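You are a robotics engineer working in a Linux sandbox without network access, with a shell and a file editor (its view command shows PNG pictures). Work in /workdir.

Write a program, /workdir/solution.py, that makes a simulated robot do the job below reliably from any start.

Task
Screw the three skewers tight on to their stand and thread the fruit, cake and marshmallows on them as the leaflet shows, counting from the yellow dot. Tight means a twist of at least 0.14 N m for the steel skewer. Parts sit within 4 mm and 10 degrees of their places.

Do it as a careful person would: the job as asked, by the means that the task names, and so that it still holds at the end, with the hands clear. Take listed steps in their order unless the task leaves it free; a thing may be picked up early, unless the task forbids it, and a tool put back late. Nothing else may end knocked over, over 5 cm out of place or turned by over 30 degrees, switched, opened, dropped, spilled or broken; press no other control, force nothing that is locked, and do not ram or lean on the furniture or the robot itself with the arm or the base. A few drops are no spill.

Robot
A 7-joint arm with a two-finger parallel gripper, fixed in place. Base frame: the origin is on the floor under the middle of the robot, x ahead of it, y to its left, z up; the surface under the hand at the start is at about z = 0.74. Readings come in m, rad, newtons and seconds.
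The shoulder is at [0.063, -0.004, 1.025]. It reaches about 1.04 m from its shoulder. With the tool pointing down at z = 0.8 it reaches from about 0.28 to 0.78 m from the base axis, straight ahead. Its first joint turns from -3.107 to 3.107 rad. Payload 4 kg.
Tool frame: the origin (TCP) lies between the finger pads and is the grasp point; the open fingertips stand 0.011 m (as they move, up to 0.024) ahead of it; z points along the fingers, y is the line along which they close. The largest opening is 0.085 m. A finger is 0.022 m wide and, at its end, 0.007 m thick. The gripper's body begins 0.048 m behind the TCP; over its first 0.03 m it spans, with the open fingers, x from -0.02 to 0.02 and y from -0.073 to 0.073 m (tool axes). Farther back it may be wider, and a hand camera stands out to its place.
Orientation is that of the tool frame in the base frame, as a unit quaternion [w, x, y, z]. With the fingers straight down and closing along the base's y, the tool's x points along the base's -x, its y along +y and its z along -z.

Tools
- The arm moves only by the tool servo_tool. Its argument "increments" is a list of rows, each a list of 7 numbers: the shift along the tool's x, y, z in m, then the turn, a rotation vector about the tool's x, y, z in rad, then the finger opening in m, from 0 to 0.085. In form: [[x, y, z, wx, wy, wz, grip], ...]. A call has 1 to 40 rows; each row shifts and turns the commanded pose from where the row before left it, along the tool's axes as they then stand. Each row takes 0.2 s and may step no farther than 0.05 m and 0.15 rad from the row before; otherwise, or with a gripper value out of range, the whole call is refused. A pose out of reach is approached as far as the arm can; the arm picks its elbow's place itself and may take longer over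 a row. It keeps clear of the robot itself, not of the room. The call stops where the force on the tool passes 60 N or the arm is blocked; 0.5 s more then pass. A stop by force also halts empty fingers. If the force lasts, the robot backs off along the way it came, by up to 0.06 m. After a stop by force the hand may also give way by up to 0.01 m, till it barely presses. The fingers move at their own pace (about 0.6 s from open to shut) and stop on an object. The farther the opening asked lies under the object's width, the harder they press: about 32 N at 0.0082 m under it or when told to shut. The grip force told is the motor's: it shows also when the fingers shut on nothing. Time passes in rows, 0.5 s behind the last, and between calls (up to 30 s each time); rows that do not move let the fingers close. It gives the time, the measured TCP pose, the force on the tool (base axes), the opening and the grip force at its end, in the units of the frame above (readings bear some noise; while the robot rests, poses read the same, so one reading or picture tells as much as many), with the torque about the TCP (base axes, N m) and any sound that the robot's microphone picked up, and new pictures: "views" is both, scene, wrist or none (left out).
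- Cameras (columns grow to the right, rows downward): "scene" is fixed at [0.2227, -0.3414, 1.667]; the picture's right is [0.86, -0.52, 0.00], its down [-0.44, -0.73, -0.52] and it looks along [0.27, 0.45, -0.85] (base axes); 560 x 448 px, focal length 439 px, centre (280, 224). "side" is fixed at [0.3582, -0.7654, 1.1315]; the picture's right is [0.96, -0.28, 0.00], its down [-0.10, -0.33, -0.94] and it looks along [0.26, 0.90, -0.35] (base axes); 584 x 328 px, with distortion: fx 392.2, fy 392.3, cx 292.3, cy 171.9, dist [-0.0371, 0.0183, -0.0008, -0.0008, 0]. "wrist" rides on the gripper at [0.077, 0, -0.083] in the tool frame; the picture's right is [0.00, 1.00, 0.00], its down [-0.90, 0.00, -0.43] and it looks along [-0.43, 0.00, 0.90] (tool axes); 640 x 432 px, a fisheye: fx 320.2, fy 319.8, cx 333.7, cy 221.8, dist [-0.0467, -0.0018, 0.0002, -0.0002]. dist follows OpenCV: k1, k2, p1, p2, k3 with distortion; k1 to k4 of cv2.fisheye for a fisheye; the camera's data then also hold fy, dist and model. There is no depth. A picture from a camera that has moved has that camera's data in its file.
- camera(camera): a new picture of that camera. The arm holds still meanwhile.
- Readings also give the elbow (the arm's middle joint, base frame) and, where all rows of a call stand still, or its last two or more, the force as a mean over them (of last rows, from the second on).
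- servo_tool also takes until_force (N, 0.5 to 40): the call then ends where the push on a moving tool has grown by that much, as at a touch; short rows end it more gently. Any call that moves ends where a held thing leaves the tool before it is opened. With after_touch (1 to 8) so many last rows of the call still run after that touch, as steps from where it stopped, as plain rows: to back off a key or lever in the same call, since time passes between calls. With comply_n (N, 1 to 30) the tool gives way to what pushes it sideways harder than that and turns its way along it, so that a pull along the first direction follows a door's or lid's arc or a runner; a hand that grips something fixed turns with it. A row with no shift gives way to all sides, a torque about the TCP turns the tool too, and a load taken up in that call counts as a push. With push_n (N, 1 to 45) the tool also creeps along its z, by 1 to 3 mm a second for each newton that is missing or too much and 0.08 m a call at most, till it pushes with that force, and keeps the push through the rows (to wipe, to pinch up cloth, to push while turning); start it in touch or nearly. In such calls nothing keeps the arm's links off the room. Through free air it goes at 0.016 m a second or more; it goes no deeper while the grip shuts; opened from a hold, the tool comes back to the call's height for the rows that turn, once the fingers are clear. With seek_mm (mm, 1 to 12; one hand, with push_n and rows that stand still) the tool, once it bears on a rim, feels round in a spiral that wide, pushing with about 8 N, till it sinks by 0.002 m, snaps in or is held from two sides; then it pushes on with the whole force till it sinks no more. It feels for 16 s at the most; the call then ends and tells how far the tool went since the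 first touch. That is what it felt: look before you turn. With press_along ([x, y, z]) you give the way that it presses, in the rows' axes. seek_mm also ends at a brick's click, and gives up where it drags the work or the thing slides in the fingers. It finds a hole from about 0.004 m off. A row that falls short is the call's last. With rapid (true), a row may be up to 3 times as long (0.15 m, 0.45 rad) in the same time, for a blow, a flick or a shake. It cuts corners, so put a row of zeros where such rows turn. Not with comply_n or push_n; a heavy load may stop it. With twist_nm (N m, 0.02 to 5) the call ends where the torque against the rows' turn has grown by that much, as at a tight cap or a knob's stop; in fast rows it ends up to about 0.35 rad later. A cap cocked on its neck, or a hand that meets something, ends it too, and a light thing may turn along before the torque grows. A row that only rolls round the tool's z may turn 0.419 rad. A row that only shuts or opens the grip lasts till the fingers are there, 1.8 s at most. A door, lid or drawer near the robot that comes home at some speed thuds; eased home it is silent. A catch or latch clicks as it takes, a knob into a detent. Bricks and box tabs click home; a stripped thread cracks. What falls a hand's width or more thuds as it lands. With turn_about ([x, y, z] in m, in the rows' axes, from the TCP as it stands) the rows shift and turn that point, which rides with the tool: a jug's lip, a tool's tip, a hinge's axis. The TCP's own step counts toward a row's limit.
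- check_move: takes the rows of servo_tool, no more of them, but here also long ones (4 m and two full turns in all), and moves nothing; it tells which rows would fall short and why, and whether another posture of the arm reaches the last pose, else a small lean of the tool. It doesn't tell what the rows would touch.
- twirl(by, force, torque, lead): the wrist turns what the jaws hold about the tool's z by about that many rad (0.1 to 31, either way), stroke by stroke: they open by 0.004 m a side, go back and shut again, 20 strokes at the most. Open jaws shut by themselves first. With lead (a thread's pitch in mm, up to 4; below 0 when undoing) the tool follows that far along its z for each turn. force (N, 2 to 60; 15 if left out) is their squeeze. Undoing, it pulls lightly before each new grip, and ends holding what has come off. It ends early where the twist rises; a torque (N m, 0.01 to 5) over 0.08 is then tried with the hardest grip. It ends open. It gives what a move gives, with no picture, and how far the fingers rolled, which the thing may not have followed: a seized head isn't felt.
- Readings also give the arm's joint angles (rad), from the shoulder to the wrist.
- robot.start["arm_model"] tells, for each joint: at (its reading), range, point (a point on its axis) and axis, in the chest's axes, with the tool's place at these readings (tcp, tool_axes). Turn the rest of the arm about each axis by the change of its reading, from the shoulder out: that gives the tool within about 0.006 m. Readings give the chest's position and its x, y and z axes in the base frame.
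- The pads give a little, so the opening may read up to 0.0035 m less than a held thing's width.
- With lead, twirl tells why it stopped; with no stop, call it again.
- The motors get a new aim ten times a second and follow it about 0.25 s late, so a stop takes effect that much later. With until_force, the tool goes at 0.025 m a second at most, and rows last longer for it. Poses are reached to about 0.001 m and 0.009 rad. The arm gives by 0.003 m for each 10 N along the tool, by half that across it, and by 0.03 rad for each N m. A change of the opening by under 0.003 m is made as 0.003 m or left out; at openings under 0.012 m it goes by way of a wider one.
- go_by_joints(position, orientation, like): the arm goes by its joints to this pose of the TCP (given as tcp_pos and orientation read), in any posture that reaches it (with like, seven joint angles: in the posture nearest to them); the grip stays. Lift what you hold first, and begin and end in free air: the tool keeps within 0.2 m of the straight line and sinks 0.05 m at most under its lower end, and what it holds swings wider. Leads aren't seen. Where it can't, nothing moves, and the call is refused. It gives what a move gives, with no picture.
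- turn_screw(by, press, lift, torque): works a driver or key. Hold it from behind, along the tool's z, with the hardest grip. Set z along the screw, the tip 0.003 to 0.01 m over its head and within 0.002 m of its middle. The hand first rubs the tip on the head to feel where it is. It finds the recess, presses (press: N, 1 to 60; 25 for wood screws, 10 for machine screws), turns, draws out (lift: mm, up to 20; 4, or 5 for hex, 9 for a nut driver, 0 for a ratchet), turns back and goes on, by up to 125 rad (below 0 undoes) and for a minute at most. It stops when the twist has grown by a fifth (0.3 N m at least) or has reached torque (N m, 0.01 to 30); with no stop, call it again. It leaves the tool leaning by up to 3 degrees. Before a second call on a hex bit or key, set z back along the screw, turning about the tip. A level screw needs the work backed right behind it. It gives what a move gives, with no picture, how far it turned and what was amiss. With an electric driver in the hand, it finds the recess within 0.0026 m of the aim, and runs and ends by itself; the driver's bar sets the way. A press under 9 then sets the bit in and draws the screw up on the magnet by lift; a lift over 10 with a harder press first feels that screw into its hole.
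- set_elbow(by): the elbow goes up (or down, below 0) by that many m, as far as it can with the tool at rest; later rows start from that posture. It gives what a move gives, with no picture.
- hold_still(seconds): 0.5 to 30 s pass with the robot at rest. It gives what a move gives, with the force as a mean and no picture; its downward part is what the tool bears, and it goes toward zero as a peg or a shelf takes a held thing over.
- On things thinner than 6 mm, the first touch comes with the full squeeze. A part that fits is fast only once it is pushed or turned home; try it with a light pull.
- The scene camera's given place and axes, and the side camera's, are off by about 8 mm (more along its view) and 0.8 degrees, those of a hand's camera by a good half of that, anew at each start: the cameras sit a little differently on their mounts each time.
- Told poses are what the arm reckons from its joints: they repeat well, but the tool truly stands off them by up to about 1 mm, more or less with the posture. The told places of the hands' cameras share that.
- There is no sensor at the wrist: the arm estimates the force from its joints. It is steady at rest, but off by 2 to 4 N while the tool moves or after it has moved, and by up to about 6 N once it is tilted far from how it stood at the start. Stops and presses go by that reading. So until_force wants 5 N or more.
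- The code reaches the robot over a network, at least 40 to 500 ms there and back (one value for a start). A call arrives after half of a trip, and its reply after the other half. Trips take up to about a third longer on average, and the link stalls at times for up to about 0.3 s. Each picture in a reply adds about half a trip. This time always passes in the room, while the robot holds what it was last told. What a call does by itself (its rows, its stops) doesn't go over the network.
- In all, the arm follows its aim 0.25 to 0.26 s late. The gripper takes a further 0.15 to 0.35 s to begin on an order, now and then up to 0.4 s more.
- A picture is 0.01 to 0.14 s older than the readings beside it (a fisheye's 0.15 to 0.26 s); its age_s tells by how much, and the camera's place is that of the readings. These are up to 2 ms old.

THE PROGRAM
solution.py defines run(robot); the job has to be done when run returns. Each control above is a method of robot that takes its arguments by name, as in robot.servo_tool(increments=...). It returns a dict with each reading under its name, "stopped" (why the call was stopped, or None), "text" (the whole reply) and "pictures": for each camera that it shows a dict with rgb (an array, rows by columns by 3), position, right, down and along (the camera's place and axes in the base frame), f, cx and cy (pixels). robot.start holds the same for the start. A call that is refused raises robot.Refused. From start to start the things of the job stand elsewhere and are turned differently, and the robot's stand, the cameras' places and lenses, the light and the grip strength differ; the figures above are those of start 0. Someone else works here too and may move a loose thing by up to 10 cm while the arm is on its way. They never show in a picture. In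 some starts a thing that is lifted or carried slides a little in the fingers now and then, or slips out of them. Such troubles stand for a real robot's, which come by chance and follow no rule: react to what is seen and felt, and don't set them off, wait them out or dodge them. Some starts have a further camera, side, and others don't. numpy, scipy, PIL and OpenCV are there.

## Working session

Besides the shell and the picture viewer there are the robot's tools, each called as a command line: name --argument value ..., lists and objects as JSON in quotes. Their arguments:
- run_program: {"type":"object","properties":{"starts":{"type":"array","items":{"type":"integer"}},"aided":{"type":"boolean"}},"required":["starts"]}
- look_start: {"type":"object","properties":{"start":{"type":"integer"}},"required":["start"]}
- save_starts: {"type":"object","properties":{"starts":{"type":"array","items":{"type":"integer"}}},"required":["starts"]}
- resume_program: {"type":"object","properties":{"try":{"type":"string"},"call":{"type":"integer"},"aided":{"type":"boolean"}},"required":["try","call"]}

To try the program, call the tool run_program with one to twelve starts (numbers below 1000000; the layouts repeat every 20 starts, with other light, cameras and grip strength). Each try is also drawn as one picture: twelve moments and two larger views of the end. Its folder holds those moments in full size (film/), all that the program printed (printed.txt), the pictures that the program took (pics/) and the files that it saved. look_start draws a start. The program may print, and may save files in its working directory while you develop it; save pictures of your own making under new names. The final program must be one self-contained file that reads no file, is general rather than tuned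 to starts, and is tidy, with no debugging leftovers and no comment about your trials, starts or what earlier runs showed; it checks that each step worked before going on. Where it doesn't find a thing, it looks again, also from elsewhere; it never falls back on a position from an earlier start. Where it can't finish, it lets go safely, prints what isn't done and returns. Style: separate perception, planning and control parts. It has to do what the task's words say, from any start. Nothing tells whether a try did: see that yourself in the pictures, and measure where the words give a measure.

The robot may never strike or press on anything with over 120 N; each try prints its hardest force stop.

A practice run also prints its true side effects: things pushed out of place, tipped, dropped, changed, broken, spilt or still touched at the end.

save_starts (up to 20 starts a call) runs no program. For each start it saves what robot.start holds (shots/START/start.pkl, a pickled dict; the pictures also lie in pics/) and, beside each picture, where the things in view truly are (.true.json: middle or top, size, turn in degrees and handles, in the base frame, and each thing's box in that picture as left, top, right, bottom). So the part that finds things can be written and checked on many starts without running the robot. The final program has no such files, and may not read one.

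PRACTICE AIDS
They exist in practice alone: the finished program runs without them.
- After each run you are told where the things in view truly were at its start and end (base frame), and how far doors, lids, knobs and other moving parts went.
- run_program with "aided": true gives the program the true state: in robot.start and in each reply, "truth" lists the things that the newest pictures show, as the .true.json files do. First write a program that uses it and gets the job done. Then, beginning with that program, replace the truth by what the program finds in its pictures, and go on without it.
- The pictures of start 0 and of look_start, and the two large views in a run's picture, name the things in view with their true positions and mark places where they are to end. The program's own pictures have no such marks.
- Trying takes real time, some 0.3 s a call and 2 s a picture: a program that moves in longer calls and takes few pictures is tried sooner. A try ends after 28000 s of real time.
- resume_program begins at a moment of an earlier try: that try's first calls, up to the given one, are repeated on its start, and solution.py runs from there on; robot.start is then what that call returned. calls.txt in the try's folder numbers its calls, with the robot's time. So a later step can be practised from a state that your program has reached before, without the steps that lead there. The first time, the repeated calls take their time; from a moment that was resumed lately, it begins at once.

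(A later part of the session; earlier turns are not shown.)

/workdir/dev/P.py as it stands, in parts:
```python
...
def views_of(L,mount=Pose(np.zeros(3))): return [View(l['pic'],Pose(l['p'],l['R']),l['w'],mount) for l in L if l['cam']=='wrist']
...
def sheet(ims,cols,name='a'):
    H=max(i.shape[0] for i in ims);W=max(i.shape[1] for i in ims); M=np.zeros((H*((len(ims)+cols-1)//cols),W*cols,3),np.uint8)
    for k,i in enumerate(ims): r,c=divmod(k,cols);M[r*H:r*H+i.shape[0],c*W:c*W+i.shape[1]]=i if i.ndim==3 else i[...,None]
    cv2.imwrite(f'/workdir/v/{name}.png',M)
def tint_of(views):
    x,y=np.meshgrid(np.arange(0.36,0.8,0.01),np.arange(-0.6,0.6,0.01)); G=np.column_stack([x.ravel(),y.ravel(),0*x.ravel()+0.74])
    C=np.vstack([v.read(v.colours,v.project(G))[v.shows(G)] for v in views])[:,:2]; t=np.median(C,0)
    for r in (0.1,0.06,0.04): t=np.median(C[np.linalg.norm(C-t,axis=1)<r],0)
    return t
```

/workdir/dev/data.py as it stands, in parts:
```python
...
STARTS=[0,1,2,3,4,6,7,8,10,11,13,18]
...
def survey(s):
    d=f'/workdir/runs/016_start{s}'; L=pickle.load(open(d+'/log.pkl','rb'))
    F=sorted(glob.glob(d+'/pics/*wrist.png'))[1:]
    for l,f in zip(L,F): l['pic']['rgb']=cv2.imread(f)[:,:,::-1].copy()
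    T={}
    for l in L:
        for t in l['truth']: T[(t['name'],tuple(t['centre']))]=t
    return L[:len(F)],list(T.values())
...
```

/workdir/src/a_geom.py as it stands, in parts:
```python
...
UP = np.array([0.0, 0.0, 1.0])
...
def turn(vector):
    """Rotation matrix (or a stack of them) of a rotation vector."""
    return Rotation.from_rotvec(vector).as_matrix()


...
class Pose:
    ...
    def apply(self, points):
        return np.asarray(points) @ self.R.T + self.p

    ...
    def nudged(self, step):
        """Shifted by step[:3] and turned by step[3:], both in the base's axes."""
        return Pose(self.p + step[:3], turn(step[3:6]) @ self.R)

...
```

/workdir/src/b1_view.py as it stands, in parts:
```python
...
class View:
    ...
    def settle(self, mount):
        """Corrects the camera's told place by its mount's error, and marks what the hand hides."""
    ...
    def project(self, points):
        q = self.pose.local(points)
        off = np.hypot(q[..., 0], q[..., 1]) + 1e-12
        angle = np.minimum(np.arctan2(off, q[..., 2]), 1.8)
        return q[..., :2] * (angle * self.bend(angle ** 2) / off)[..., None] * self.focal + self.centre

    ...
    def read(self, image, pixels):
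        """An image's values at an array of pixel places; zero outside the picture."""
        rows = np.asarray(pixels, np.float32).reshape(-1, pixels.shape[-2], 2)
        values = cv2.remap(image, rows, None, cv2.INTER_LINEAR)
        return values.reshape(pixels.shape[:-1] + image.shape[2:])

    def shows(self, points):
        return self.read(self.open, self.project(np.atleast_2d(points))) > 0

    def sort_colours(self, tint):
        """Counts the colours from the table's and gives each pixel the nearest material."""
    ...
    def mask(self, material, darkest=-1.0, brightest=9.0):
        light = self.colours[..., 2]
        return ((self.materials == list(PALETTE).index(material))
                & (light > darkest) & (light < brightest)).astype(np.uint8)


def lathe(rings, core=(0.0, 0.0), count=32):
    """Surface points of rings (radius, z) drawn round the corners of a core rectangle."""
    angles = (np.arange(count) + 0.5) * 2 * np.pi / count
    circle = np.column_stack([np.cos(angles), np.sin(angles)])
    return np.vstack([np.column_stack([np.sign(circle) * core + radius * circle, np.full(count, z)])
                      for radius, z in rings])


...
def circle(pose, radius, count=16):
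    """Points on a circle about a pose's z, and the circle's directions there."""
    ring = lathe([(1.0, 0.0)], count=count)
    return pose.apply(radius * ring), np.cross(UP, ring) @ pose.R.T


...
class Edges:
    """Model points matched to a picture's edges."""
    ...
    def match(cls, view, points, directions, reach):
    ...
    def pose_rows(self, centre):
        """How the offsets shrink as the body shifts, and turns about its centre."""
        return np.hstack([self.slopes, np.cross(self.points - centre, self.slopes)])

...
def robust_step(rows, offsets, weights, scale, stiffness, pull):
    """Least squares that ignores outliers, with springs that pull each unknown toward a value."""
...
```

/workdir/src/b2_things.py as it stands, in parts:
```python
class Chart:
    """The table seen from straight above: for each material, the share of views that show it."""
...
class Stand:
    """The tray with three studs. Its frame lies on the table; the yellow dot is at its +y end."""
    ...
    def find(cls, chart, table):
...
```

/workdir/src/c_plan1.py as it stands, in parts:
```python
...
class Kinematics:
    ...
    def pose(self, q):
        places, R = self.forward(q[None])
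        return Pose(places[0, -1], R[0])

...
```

```bash
cd /workdir; cat dev/P.py dev/data.py dev/t8.py dev/x0.py dev/e11.py dev/mkx.sh
```

```text
import glob,sys
sys.path.insert(0,'/workdir/dev')
for _f in sorted(glob.glob('/workdir/src/[a-e]*.py')): exec(compile(open(_f).read(),_f,'exec'))
from data import *
def views_of(L,mount=Pose(np.zeros(3))): return [View(l['pic'],Pose(l['p'],l['R']),l['w'],mount) for l in L if l['cam']=='wrist']
def draw(rgb,view,model,pose,size=60,sc=4,reach=2,unhidden=False):
    c=view.project(pose.p); x0,y0=int(c[0]-size),int(c[1]-size)
    M=np.float32([[sc,0,-x0*sc+sc/2],[0,sc,-y0*sc+sc/2]]); im=cv2.warpAffine(rgb[:,:,::-1],M,(2*size*sc,2*size*sc),flags=cv2.INTER_CUBIC)
    for v,e in match_edges(model,pose,[view],reach,unhidden):
        for p,a in zip(v.project(e.points),e.agreement()):
            cv2.circle(im,(int((p[0]-x0)*sc+sc/2),int((p[1]-y0)*sc+sc/2)),1,(255,255,0) if a>0.4 else (255,0,255),-1)
    return im
def sheet(ims,cols,name='a'):
    H=max(i.shape[0] for i in ims);W=max(i.shape[1] for i in ims); M=np.zeros((H*((len(ims)+cols-1)//cols),W*cols,3),np.uint8)
    for k,i in enumerate(ims): r,c=divmod(k,cols);M[r*H:r*H+i.shape[0],c*W:c*W+i.shape[1]]=i if i.ndim==3 else i[...,None]
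    cv2.imwrite(f'/workdir/v/{name}.png',M)
def tint_of(views):
    x,y=np.meshgrid(np.arange(0.36,0.8,0.01),np.arange(-0.6,0.6,0.01)); G=np.column_stack([x.ravel(),y.ravel(),0*x.ravel()+0.74])
    C=np.vstack([v.read(v.colours,v.project(G))[v.shows(G)] for v in views])[:,:2]; t=np.median(C,0)
    for r in (0.1,0.06,0.04): t=np.median(C[np.linalg.norm(C-t,axis=1)<r],0)
    return t
import glob,pickle,json,cv2,numpy as np
STARTS=[0,1,2,3,4,6,7,8,10,11,13,18]
def loadpic(f):
    P=json.load(open(f[:-4]+'.json')); P['rgb']=cv2.imread(f)[:,:,::-1].copy(); return P
def survey(s):
    d=f'/workdir/runs/016_start{s}'; L=pickle.load(open(d+'/log.pkl','rb'))
    F=sorted(glob.glob(d+'/pics/*wrist.png'))[1:]
    for l,f in zip(L,F): l['pic']['rgb']=cv2.imread(f)[:,:,::-1].copy()
    T={}
    for l in L:
        for t in l['truth']: T[(t['name'],tuple(t['centre']))]=t
    return L[:len(F)],list(T.values())
def kind(t): return {'cake':'cake','core':'strawberry','mars':'marshmallow','pine':'pineapple','melo':'melon','stee':'skewer'}[t['name'][:4]]
exec(open('/workdir/dev/P.py').read())
import time
ims=[];out={}
for s in STARTS:
    L,T=survey(s); t0=time.time(); V=views_of(L); t=tint_of(V)
    for v in V: v.sort_colours(t)
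    t1=time.time(); ch=Chart(V[:8],0.754); st=Stand.find(ch,0.74); t2=time.time()
    if st is None: print(s,'none'); continue
    near=[v for v in V if np.linalg.norm(v.pose.p[:2]-st.pose.p[:2])<0.3]
    m,ag=calibrate(st,near); out[s]=(m.p,m.R,st.pose.p,st.pose.R,t)
    print(s,len(near),(m.p*1000).round(1),(turn_between(np.eye(3),m.R)*1000).round(1),ag.round(2),st.pose.p.round(4),np.degrees(np.arctan2(st.pose.R[1,0],st.pose.R[0,0])).round(2),round(t2-t1,1),round(time.time()-t2,1))
    if s in (0,11):
        for k in (9,10,11): ims.append(draw(L[k]['pic']['rgb'],V[k],st,st.pose,160,2))
pickle.dump(out,open('/workdir/dev/cal.pkl','wb'))
sheet(ims,3)
import pickle
def brief(r): return ' | '.join(l for l in r['text'].split('\n') if not l.startswith(('chest','joint','elbow','orient')))
LOG=[]
def pic(A,cam='wrist',name=None):
    r=A.robot.camera(camera=cam); P=r['pictures'][cam]
    LOG.append(dict(name=name,cam=cam,pic=P,p=A.pose.p,R=A.pose.R,truth=r.get('truth'),w=A.width)); return r
def save(): pickle.dump(LOG,open('log.pkl','wb'))
TABLE=[Solid(Pose(np.array([0.75,0,0.69])),(0.5,1.2,0.05+0.03)),Solid(Pose(np.array([1.05,0,0.85])),(0.2,1.2,0.15))]
def go(A,p,R,solids=None,load=np.zeros((0,4))):
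    p=np.array(p,float); c,q=A.kinematics.ease(p,R); s=A.travel(Pose(p,R),q,TABLE if solids is None else solids,load)
    print('go',p.round(3),'strain',c.round(2),q.round(2),A.reply['t'],(A.pose.p-p).round(4),s)
def mv(A,p=None,R=None,**k):
    s=A.slide(Pose(A.pose.p if p is None else np.array(p,float),A.pose.R if R is None else R),**k)
    if s: print('  slide:',s)
    return A.reply
def campose(c,az,lean):
    R=tool_axes(az,np.radians(lean)); return np.array(c)-R@[0.077,0,-0.083],R
def run(robot):
    A=Arm(robot)
    sol=[TABLE[0],Solid(Pose(np.array([1.02,0,0.85])),(0.2,1.2,0.16))]
    T=robot.start['truth']; C=np.array([t['centre'] for t in T]); y0=(C[:,1].min()+C[:,1].max())/2
    s=np.sign(A.pose.p[1])
    V=[((x,s*y,1.11),0.6*np.arctan2(s*y,x),l) for x,y,l in [(0.50,0.48,22),(0.50,0.16,22),(0.50,-0.16,22),(0.50,-0.48,22),(0.68,-0.44,25),(0.73,-0.15,20),(0.73,0.15,20),(0.68,0.44,25)]]
    V+=[((0.60,y0+0.12,1.00),-1.2,25),((0.50,y0,0.98),0,42),((0.60,y0-0.12,1.00),1.2,25),((0.66,y0,1.0),0,5)]
    for c,az,l in V:
        go(A,*campose(c,az,l),sol); pic(A)
    pic(A,'scene')
    for l in LOG: l['pic']={k:v for k,v in l['pic'].items() if k!='rgb'}
    save()
#!/bin/bash
cd /workdir; cat src/[a-e]*.py dev/x0.py dev/$1 > solution.py; python3 -m py_compile solution.py
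```

```bash
cd /workdir; cat dev/mont.py; ls runs/016_start0 runs/016_start0/pics; python3 dev/mont.py a 2 1.0 runs/016_start0/pics/*wrist.png 2>&1 | tail -1; ls runs/015_start0/pics | wc -l
```

```text
import sys,cv2,numpy as np
# mont.py out cols scale files...
out,cols,sc=sys.argv[1],int(sys.argv[2]),float(sys.argv[3])
ims=[]
for f in sys.argv[4:]:
    crop=None
    if ':' in f:
        f,c=f.split(':');crop=list(map(int,c.split(',')))
    im=cv2.imread(f)
    if crop: im=im[crop[1]:crop[3],crop[0]:crop[2]]
    im=cv2.resize(im,None,fx=sc,fy=sc,interpolation=cv2.INTER_CUBIC if sc>1 else cv2.INTER_AREA)
    cv2.putText(im,f.split('/')[-1][:-4],(3,14),0,0.5,(0,255,255),1)
    ims.append(im)
H=max(i.shape[0] for i in ims);W=max(i.shape[1] for i in ims)
rows=(len(ims)+cols-1)//cols
M=np.zeros((H*rows,W*cols,3),np.uint8)
for k,i in enumerate(ims):
    r,c=divmod(k,cols);M[r*H:r*H+i.shape[0],c*W:c*W+i.shape[1]]=i
cv2.imwrite('/workdir/v/'+out+'.png',M)
runs/016_start0:
calls.txt
film
film.png
log.pkl
pics
printed.txt
solution.py

runs/016_start0/pics:
000_scene.json
000_scene.png
000_side.json
000_side.png
000_wrist.json
000_wrist.png
003_wrist.json
003_wrist.png
005_wrist.json
005_wrist.png
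008_wrist.json
008_wrist.png
010_wrist.json
010_wrist.png
013_wrist.json
013_wrist.png
015_wrist.json
015_wrist.png
018_wrist.json
018_wrist.png
020_wrist.json
020_wrist.png
023_wrist.json
023_wrist.png
027_wrist.json
027_wrist.png
031_wrist.json
031_wrist.png
034_wrist.json
034_wrist.png
035_scene.json
035_scene.png
172
```

View /workdir/start0/pics/000_scene.png

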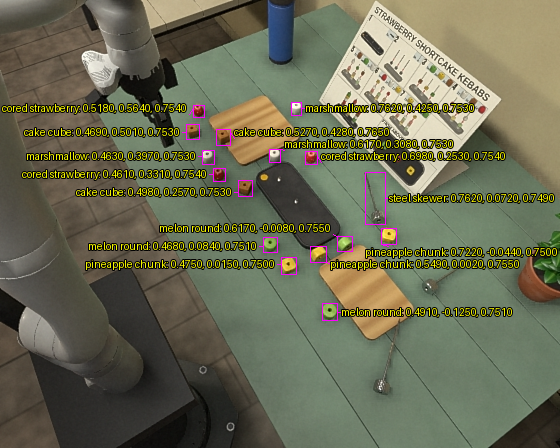

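```bash
cd /workdir; python3 dev/mont.py a 2 1.3 runs/016_start0/pics/0{23,27,31,34}_wrist.png
```

```text
(no output)
```

View /workdir/v/a.png

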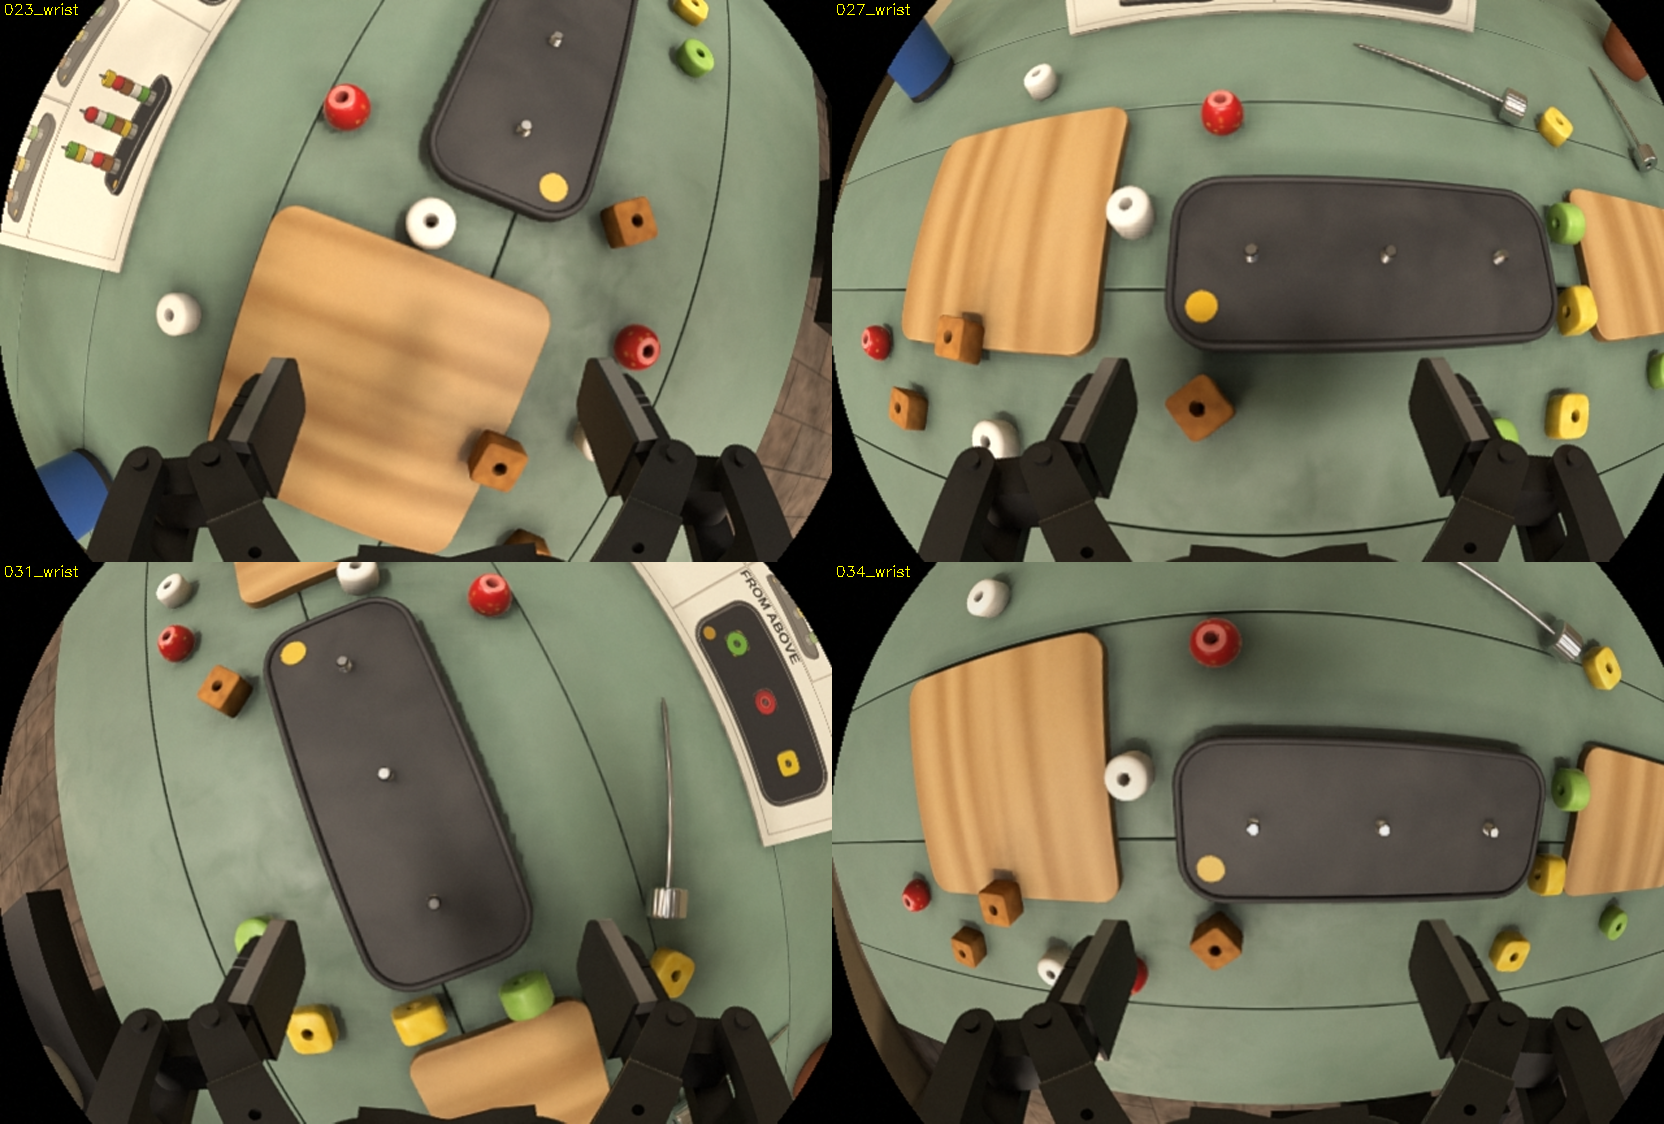

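```bash
cd /workdir; cat > dev/t9.py <<'EOF'
exec(open('/workdir/dev/P.py').read())
def dot_pixel(view,place,radius):
    c=view.project(place)
    if not view.shows(place+radius*1.6*lathe([(1.0,0.0)],count=8)).all(): return None
    size=view.focal[0]*radius/np.linalg.norm(place-view.pose.p)
    m=(view.mask('pineapple',-0.3)|view.mask('cake',-0.3)|view.mask('board',-0.3))
    n,lab,st,cen=cv2.connectedComponentsWithStats(m)
    best=None
    for k in range(1,n):
        if np.linalg.norm(cen[k]-c)<2*size and 0.4<st[k,4]/(np.pi*size**2)<1.6:
            if best is None or np.linalg.norm(cen[k]-c)<np.linalg.norm(best-c): best=cen[k]
    return best
out={}
for s in STARTS:
    L,T=survey(s); V=views_of(L); t=tint_of(V)
    for v in V: v.sort_colours(t)
    ch=Chart(V[:8],0.754); st=Stand.find(ch,0.74)
    d0=st.pose.apply(st.DOT)
    obs=[(v,dot_pixel(v,d0,0.0095)) for v in V if np.linalg.norm(v.pose.p[:2]-d0[:2])<0.3]; obs=[(v,p) for v,p in obs if p is not None]
    def res(x):
        m=Pose(x[:3],turn(x[3:6])); r=[]
        for v,p in obs: v.pose=v.told@m; r.append((v.project(x[6:])-p)/0.3)
        return np.concatenate(r+[x[:3]/0.004,x[3:6]/0.006])
    f=least_squares(res,np.r_[np.zeros(6),d0],x_scale=0.001,loss='soft_l1'); x=f.x
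    sd=np.sqrt(np.diag(np.linalg.inv(f.jac.T@f.jac)))
    print(s,len(obs),(x[:6]*1000).round(1),x[6:].round(4),'sd',(sd*1000).round(1),'rms',(0.3*np.sqrt(np.mean(res(x)[:-6]**2))).round(2))
    out[s]=(x,st.pose.p,st.pose.R,t)
pickle.dump(out,open('/workdir/dev/cal.pkl','wb'))
L,T=survey(8); print(T[0]); print([t for t in T if 'steel' in t['name']])
EOF
python3 dev/t9.py
```

```text
0 6 [-1.9 -0.  -1.4 -2.8 -2.2 -2. ] [0.5551 0.2576 0.7561] sd [0.8 1.  1.  3.4 2.6 1.5 0.3 0.3 0.6] rms 0.14
1 6 [ 0.9  2.3  3.5 -4.   3.1  2.2] [0.5553 0.0057 0.7544] sd [0.8 0.7 0.9 2.6 2.5 1.4 0.3 0.3 0.7] rms 0.16
2 7 [  0.6  -3.1   3.  -10.6  -1.6   6.6] [0.555  0.3094 0.7553] sd [0.8 0.7 0.7 2.3 2.8 1.2 0.3 0.3 0.6] rms 0.26
3 5 [ 1.1 -1.8  1.1 -9.7 -0.   8. ] [0.5549 0.1571 0.7572] sd [1.6 1.1 0.8 3.7 4.9 2.6 0.6 0.5 0.7] rms 0.22
4 5 [-2.  -2.   0.7 -0.3 -5.5  4. ] [0.6047 0.2595 0.7565] sd [1.8 0.8 1.1 3.3 5.7 2.  0.6 0.5 0.6] rms 0.05
6 6 [-2.6  4.6  0.3 -3.5 -2.2 -3.6] [0.5542 0.2578 0.7561] sd [1.1 1.  0.9 3.7 3.6 1.5 0.4 0.4 0.6] rms 0.24
7 5 [ 0.6 -3.5  4.   0.2 12.8  0.6] [0.5563 0.1571 0.7523] sd [2.  1.1 1.  3.3 6.5 2.6 0.6 0.5 0.6] rms 0.18
8 6 [ 2.3  4.8  1.7 -2.5 -0.7 13.1] [0.5555 0.1071 0.7559] sd [0.6 0.7 0.7 2.2 1.9 1.3 0.3 0.3 0.6] rms 0.08
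10 7 [ 1.6  1.8 -2.1 -6.8  4.3 -0.1] [ 0.5557 -0.0927  0.7559] sd [0.9 0.7 0.8 2.  2.9 1.2 0.4 0.4 0.6] rms 0.24
11 6 [-2.1 -1.1 -3.3 -2.8  4.4 -2.7] [0.5554 0.1071 0.7563] sd [0.8 0.7 0.7 2.3 2.3 1.2 0.3 0.3 0.6] rms 0.06
13 6 [ 7.4  2.9 -3.4  1.6 -4.1 -0.1] [0.5533 0.0073 0.7559] sd [1.  1.1 0.8 3.7 3.  1.8 0.4 0.4 0.6] rms 0.3
18 7 [-0.  -0.8  3.4 -5.2 -6.3  5.1] [0.5545 0.3059 0.7552] sd [1.  0.8 0.9 2.6 3.4 1.7 0.3 0.3 0.7] rms 0.21
{'name': 'cake cube', 'centre': [0.476, 0.136, 0.753], 'size': [0.028, 0.028, 0.026], 'yaw': -168.0, 'tilt': 0, 'foot_top_z': [0.74, 0.766]}
[{'name': 'steel skewer', 'centre': [0.44, -0.082, 0.749], 'size': [0.03, 0.03, 0.162], 'yaw': 76.0, 'tilt': 95, 'foot_top_z': [0.727, 0.772]}]
```

```bash
cd /workdir; cat > dev/t10.py <<'EOF'
exec(open('/workdir/dev/P.py').read())
C=pickle.load(open('/workdir/dev/cal.pkl','rb'))
ims=[]
for s in (8,11):
    L,T=survey(s); x=C[s][0]; V=views_of(L,Pose(x[:3],turn(x[3:6])))
    for k in (9,11,8,10):
        X,Y=np.meshgrid(0.585+0.07-np.arange(0,0.14,0.0004),0.15-np.arange(0,0.3,0.0004),indexing='ij')
        P=np.dstack([X,Y,0*X+0.756]); im=V[k].read(np.ascontiguousarray(L[k]['pic']['rgb'][:,:,::-1]),V[k].project(P))
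        im=(255*(im/255.)**0.6).astype(np.uint8)
        for yy in (0.083,0,-0.083): cv2.drawMarker(im,(int((0.15-yy)/0.0004),175),(0,0,255),0,9)
        cv2.putText(im,f'{s} {k} {V[k].pose.p.round(2)}',(5,15),0,0.5,(255,255,255))
        ims.append(im)
sheet(ims,2)
EOF
python3 dev/t10.py
```

```text
(no output)
```

View /workdir/v/a.png

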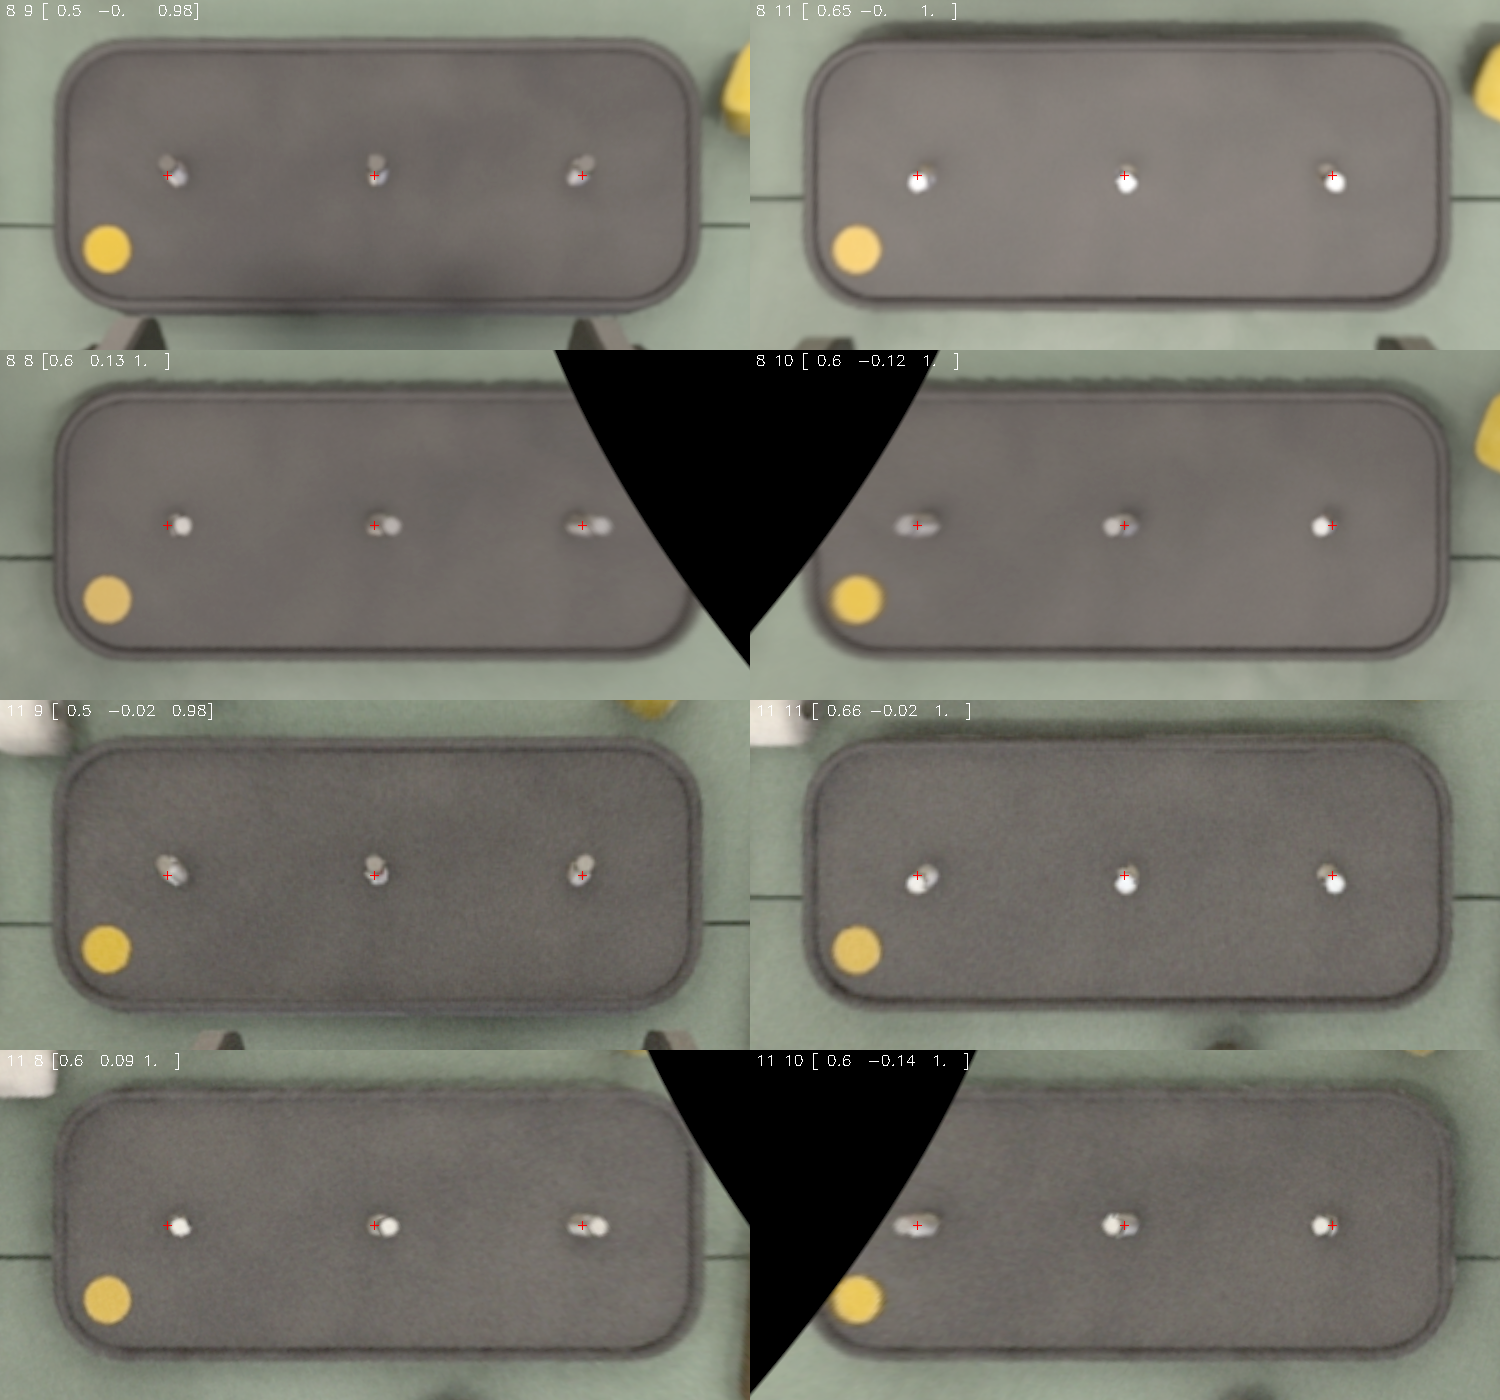

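```bash
cd /workdir; cat > dev/t11.py <<'EOF'
exec(open('/workdir/dev/P.py').read())
C=pickle.load(open('/workdir/dev/cal.pkl','rb'))
names='hx hy corner rim dotx doty dotz dotr pitch studz studr'.split()
g=np.array([0.0545,0.1293,0.026,0.018,-0.030,0.108,0.016,0.0095,0.080,0.026,0.004])
def rimpts(g):
    hx,hy,c=g[:3]; P=[];D=[]
    for sx in (1,-1):
        for y in np.linspace(-1,1,30): P.append((sx*hx,y*(hy-c)));D.append((0,sx))
        for x in np.linspace(-1,1,10): P.append((x*(hx-c),sx*hy));D.append((-sx,0))
        for sy in (1,-1):
            for a in np.linspace(0.1,1.47,6): P.append((sx*(hx-c+c*np.cos(a)),sy*(hy-c+c*np.sin(a))));D.append((-sy*np.sin(a),sx*np.cos(a)))
    P=np.array(P);D=np.array(D); return np.c_[P,np.full(len(P),g[3])],np.c_[D,np.zeros(len(D))]
def parts(g):
    out=[rimpts(g),circle(Pose(g[4:7]),g[7],24)]+[circle(Pose(np.array([0,k*g[8],g[9]])),g[10],12) for k in (1,0,-1)]
    return np.vstack([o[0] for o in out]),np.vstack([o[1] for o in out]),np.concatenate([np.full(len(o[0]),min(k,2)) for k,o in enumerate(out)])
S={}
for s in STARTS:
    L,T=survey(s); x=C[s][0]; V=views_of(L,Pose(x[:3],turn(x[3:6])))
    for v in V: v.sort_colours(C[s][3])
    S[s]=dict(V=[v for v in V if np.linalg.norm(v.pose.p[:2]-x[6:8])<0.32],m=x[:6].copy(),pose=Pose(np.array([x[6]+0.03,x[7]-0.108,0.74])))
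for it,reach in enumerate((3,2,2,1.5,1.5,1.5,1.5)):
    P,D,K=parts(g); J=np.stack([(parts(g+1e-5*np.eye(len(g))[i])[0]-P)/1e-5 for i in range(len(g))],-1)
    rows=[];off=[];w=[];ks=[];n=len(g)+12*len(S)
    for i,(s,d) in enumerate(S.items()):
        for v in d['V']:
            p=d['pose'].apply(P); dd=D@d['pose'].R.T; seen=v.shows(p)
            outward=np.cross(dd,UP); seen&=(K>0)|(np.einsum('ni,ni->n',outward,v.pose.p-p)<0.02)
            if seen.sum()<5: continue
            e=Edges.match(v,p[seen],dd[seen],reach); r=np.zeros((seen.sum(),n))
            r[:,:len(g)]=np.einsum('ni,nij->nj',e.slopes@d['pose'].R,J[seen])
            r[:,len(g)+12*i:len(g)+12*i+12]=np.hstack([e.pose_rows(d['pose'].p),-e.pose_rows(v.pose.p)@np.kron(np.eye(2),v.pose.R)])
            rows.append(r);off.append(e.offsets);w.append(e.weights*np.array([0.3,1,0.7])[K[seen]]);ks.append(K[seen])
    st=1/np.square([0.003]*len(g)+([1,1,1e-5,1e-5,1e-5,1]+[0.004]*3+[0.006]*3)*len(S))/10
    pull=np.concatenate([np.zeros(len(g))]+[np.r_[np.zeros(6),-d['m']] for d in S.values()])
    off=np.concatenate(off);w=np.concatenate(w);ks=np.concatenate(ks)
    step=robust_step(np.vstack(rows),off,w,reach/3,st,pull); g=g+step[:len(g)]
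    for i,d in enumerate(S.values()):
        x=step[len(g)+12*i:][:12]; d['pose']=d['pose'].nudged(x[:6]); d['m']+=x[6:]
        for v in d['V']: v.settle(Pose(d['m'][:3],turn(d['m'][3:])))
    print(it,{k:round(v*1000,2) for k,v in zip(names,g)},[np.median(np.abs(off[(ks==k)&(w>0.1)])).round(2) for k in range(3)])
for s,d in S.items(): print(s,(d['m']*1000).round(1),d['pose'].p.round(4),np.degrees(d['pose'].R[1,0]).round(2))
pickle.dump({s:(d['m'],d['pose'].p,d['pose'].R,C[s][3]) for s,d in S.items()},open('/workdir/dev/cal2.pkl','wb'))
EOF
python3 dev/t11.py 2>&1 | sed 's/np.float64//g'
```

```text
0 {'hx': (54.52), 'hy': (129.59), 'corner': (29.77), 'rim': (15.96), 'dotx': (-30.07), 'doty': (107.98), 'dotz': (16.15), 'dotr': (10.0), 'pitch': (79.87), 'studz': (26.43), 'studr': (3.36)} [(0.99), (0.52), (0.79)]
1 {'hx': (54.57), 'hy': (129.74), 'corner': (29.97), 'rim': (15.91), 'dotx': (-30.1), 'doty': (107.98), 'dotz': (16.24), 'dotr': (10.0), 'pitch': (79.87), 'studz': (26.69), 'studr': (3.33)} [(0.34), (0.26), (0.37)]
2 {'hx': (54.59), 'hy': (129.75), 'corner': (30.01), 'rim': (15.9), 'dotx': (-30.11), 'doty': (107.99), 'dotz': (16.26), 'dotr': (10.0), 'pitch': (79.88), 'studz': (26.73), 'studr': (3.32)} [(0.31), (0.26), (0.36)]
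3 {'hx': (54.67), 'hy': (129.81), 'corner': (30.12), 'rim': (15.87), 'dotx': (-30.14), 'doty': (108.0), 'dotz': (16.34), 'dotr': (10.0), 'pitch': (79.89), 'studz': (26.86), 'studr': (3.31)} [(0.3), (0.26), (0.35)]
4 {'hx': (54.7), 'hy': (129.83), 'corner': (30.17), 'rim': (15.83), 'dotx': (-30.15), 'doty': (108.01), 'dotz': (16.35), 'dotr': (10.0), 'pitch': (79.89), 'studz': (26.88), 'studr': (3.31)} [(0.29), (0.25), (0.35)]
5 {'hx': (54.71), 'hy': (129.84), 'corner': (30.19), 'rim': (15.81), 'dotx': (-30.15), 'doty': (108.01), 'dotz': (16.35), 'dotr': (10.0), 'pitch': (79.89), 'studz': (26.89), 'studr': (3.3)} [(0.28), (0.26), (0.35)]
6 {'hx': (54.72), 'hy': (129.84), 'corner': (30.19), 'rim': (15.8), 'dotx': (-30.15), 'doty': (108.01), 'dotz': (16.35), 'dotr': (10.0), 'pitch': (79.89), 'studz': (26.89), 'studr': (3.3)} [(0.28), (0.26), (0.35)]
0 [-1.8 -0.1 -1.2 -2.8 -2.  -2.3] [0.5853 0.1496 0.74  ] 0.1
1 [ 2.1  2.6  0.9 -5.6 -1.   1.1] [ 0.5844 -0.1017  0.74  ] -0.15
2 [  1.   -3.6   2.  -12.9  -2.7   6. ] [0.5849 0.2013 0.74  ] 0.06
3 [-0.5 -2.   2.7 -9.4  4.9 10.9] [0.5858 0.0491 0.74  ] 0.07
4 [-4.1 -3.6  1.6 -3.1  2.   3.5] [0.6353 0.151  0.74  ] -0.02
6 [-3.6  4.5  0.4 -3.7  1.2 -3.8] [0.5844 0.1499 0.74  ] 0.07
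7 [ 1.2 -2.6  0.3  1.2 10.2 -0.1] [0.586  0.0496 0.74  ] -0.14
8 [ 3.   5.   1.1 -2.6 -3.6 13.6] [ 5.852e-01 -5.000e-04  7.400e-01] -0.04
10 [ 2.7  2.5 -3.3 -6.7  0.7 -0.9] [ 0.5852 -0.2     0.74  ] 0.06
11 [-2.3 -1.3 -3.  -2.9  5.1 -3. ] [ 0.5855 -0.0009  0.74  ] 0.01
13 [ 6.8  3.3 -3.4  4.4 -3.4  0.1] [ 0.5836 -0.1006  0.74  ] -0.07
18 [  1.3  -0.1   1.8  -5.2 -11.7   4.6] [0.5837 0.1985 0.74  ] -0.12
```

```bash
cd /workdir
cat dev/e10.py; python3 - <<'EOF'
import pickle
L=pickle.load(open('/workdir/runs/015_start0/log.pkl','rb'))
for i,l in enumerate(L): print(i,l['name'],l['cam'],l['p'].round(3),round(l['w'],4),'rgb' in l['pic'],end=' || ')
EOF
```

```text
def near(A,name,p):
    T=[t for t in A.robot.camera(camera='side')['truth']+A.robot.camera(camera='wrist')['truth'] if name in t['name']]
    return min(T,key=lambda t:np.linalg.norm(np.array(t['centre'])-p))
def st(A): return A.reply['grip_width'],A.reply['gripper_force'],A.reply['force'],A.reply['stopped']
def run(robot):
    A=Arm(robot); rod=np.array([0.586,0.150,0])
    sol=TABLE+[cylinder([*rod[:2],0.75],[*rod[:2],0.925],0.018)]
    mv(A,A.pose.p-0.04*A.pose.axis); mv(A,A.pose.p+[-0.02,0,0.18])
    top=0.776
    for name,p,az,lean,op,h,drop in [('pine',[0.722,-0.044,0.75],41,50,0.030,0.020,0.002),('cake',[0.498,0.257,0.753],-52,40,0.0268,0.026,0.008),('melon',[0.491,-0.125,0.751],-17,30,0.030,0.022,0.002),('marsh',[0.762,0.425,0.753],30,30,0.0275,0.026,0.002),('straw',[0.698,0.253,0.754],0,30,0.0295,0.028,0.002)]:
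        p=np.array(p); R=tool_axes(np.radians(az),np.radians(lean)); 
        low=(R@[-0.011,0,0.0235])[2]; g=p-R@[0,0,0.012]; g[2]=max(g[2],0.743-low); off=R.T@(p-g)
        A.set_opening(0.045); go(A,g+[0,0,0.08],R,sol); pic(A); mv(A,g,R); pic(A)
        A.set_opening(op+0.006); A.set_opening(op); print(name,'off',off.round(4),st(A)); A.wait(1); print(st(A)); pic(A)
        mv(A,g+[0,0,0.08],R,step=0.01); print('lifted',st(A)); pic(A)
        t=near(A,name,A.pose.p); print(t['centre'],t['yaw'],t['tilt'],A.pose.local(t['centre']).round(4))
        R=tool_axes(0,np.radians(lean)); load=np.array([[*off,0.024]])
        go(A,rod+[-0.07,0,0.95]-R@off,R,sol,load); pic(A)
        t=near(A,name,A.pose.p); off=A.pose.local(t['centre']); print(t['centre'],t['yaw'],t['tilt'],off.round(4))
        mv(A,rod+[0,0,0.925+h/2]-R@off,R); mv(A,rod+[0,0,0.925+h/2]-R@off,R); pic(A)
        mv(A,rod+[0,0,top+h/2+drop]-R@off,R,step=0.005,until_force=6); print('down',st(A)); pic(A)
        t=near(A,name,A.pose.p); print(t['centre'],t['yaw'],t['tilt'],A.pose.local(t['centre']).round(4))
        r=A.set_opening(0.045); print(brief(r)[-80:]); pic(A); mv(A,A.pose.p-0.035*A.pose.axis); mv(A,A.pose.p+[-0.05,0,0.12]); pic(A)
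        t=near(A,name,rod+[0,0,top]); print('END',t['centre'],t['yaw'],t['tilt'],t['foot_top_z']); top+=h
    pic(A,'side'); save()
0 None wrist [ 0.715 -0.05   0.846] 0.0449 True || 1 None wrist [ 0.714 -0.049  0.766] 0.0449 True || 2 None wrist [ 0.714 -0.049  0.767] 0.0307 True || 3 None wrist [ 0.715 -0.05   0.846] 0.0307 True || 4 None wrist [0.507 0.15  0.966] 0.0307 True || 5 None wrist [0.577 0.15  0.952] 0.0307 True || 6 None wrist [0.578 0.15  0.805] 0.0307 True || 7 None wrist [0.578 0.15  0.805] 0.0456 True || 8 None wrist [0.501 0.15  0.948] 0.0456 True || 9 None wrist [0.493 0.263 0.848] 0.0456 True || 10 None wrist [0.493 0.264 0.768] 0.0456 True || 11 None wrist [0.494 0.264 0.769] 0.0271 True || 12 None wrist [0.493 0.263 0.848] 0.0271 True || 13 None wrist [0.508 0.15  0.965] 0.0271 True || 14 None wrist [0.578 0.151 0.954] 0.0271 True || 15 None wrist [0.579 0.151 0.833] 0.0269 True || 16 None wrist [0.579 0.151 0.833] 0.0449 True || 17 None wrist [0.506 0.151 0.98 ] 0.0449 True || 18 None wrist [ 0.485 -0.124  0.849] 0.0449 True || 19 None wrist [ 0.485 -0.122  0.769] 0.0449 True || 20 None wrist [ 0.485 -0.123  0.769] 0.0307 True || 21 None wrist [ 0.486 -0.123  0.849] 0.0307 True || 22 None wrist [0.51  0.15  0.967] 0.0307 True || 23 None wrist [0.58  0.15  0.953] 0.0307 True || 24 None wrist [0.581 0.15  0.852] 0.0305 True || 25 None wrist [0.581 0.15  0.852] 0.0451 True || 26 None wrist [0.512 0.15  1.002] 0.0451 True || 27 None wrist [0.756 0.422 0.849] 0.0451 True || 28 None wrist [0.758 0.422 0.769] 0.0451 True || 29 None wrist [0.758 0.422 0.769] 0.0281 True || 30 None wrist [0.757 0.421 0.849] 0.0281 True || 31 None wrist [0.51  0.15  0.965] 0.0281 True || 32 None wrist [0.58  0.15  0.952] 0.0281 True || 33 None wrist [0.582 0.15  0.875] 0.0281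 True || 34 None wrist [0.582 0.15  0.875] 0.0449 True || 35 None wrist [0.514 0.149 1.025] 0.0449 True || 36 None wrist [0.692 0.253 0.848] 0.0449 True || 37 None wrist [0.692 0.254 0.769] 0.0449 True || 38 None wrist [0.692 0.253 0.769] 0.03 True || 39 None wrist [0.692 0.253 0.849] 0.03 True || 40 None wrist [0.51  0.15  0.964] 0.03 True || 41 None wrist [0.581 0.15  0.954] 0.03 True || 42 None wrist [0.58  0.149 0.901] 0.0295 True || 43 None wrist [0.58  0.149 0.901] 0.0449 True || 44 None wrist [0.512 0.149 1.051] 0.0449 True || 45 None side [0.512 0.149 1.051] 0.0449 True || 
```

```bash
cd /workdir; cat > dev/t12.py <<'EOF'
exec(open('/workdir/dev/P.py').read())
L=pickle.load(open('/workdir/runs/015_start0/log.pkl','rb'))
ims=[]
for r in range(5):
    for k in (0,2,4,5,8):
        im=np.ascontiguousarray(L[9*r+k]['pic']['rgb'][60:400,160:500,::-1]); ims.append(im)
sheet(ims,5)
EOF
python3 dev/t12.py
```

```text
(no output)
```

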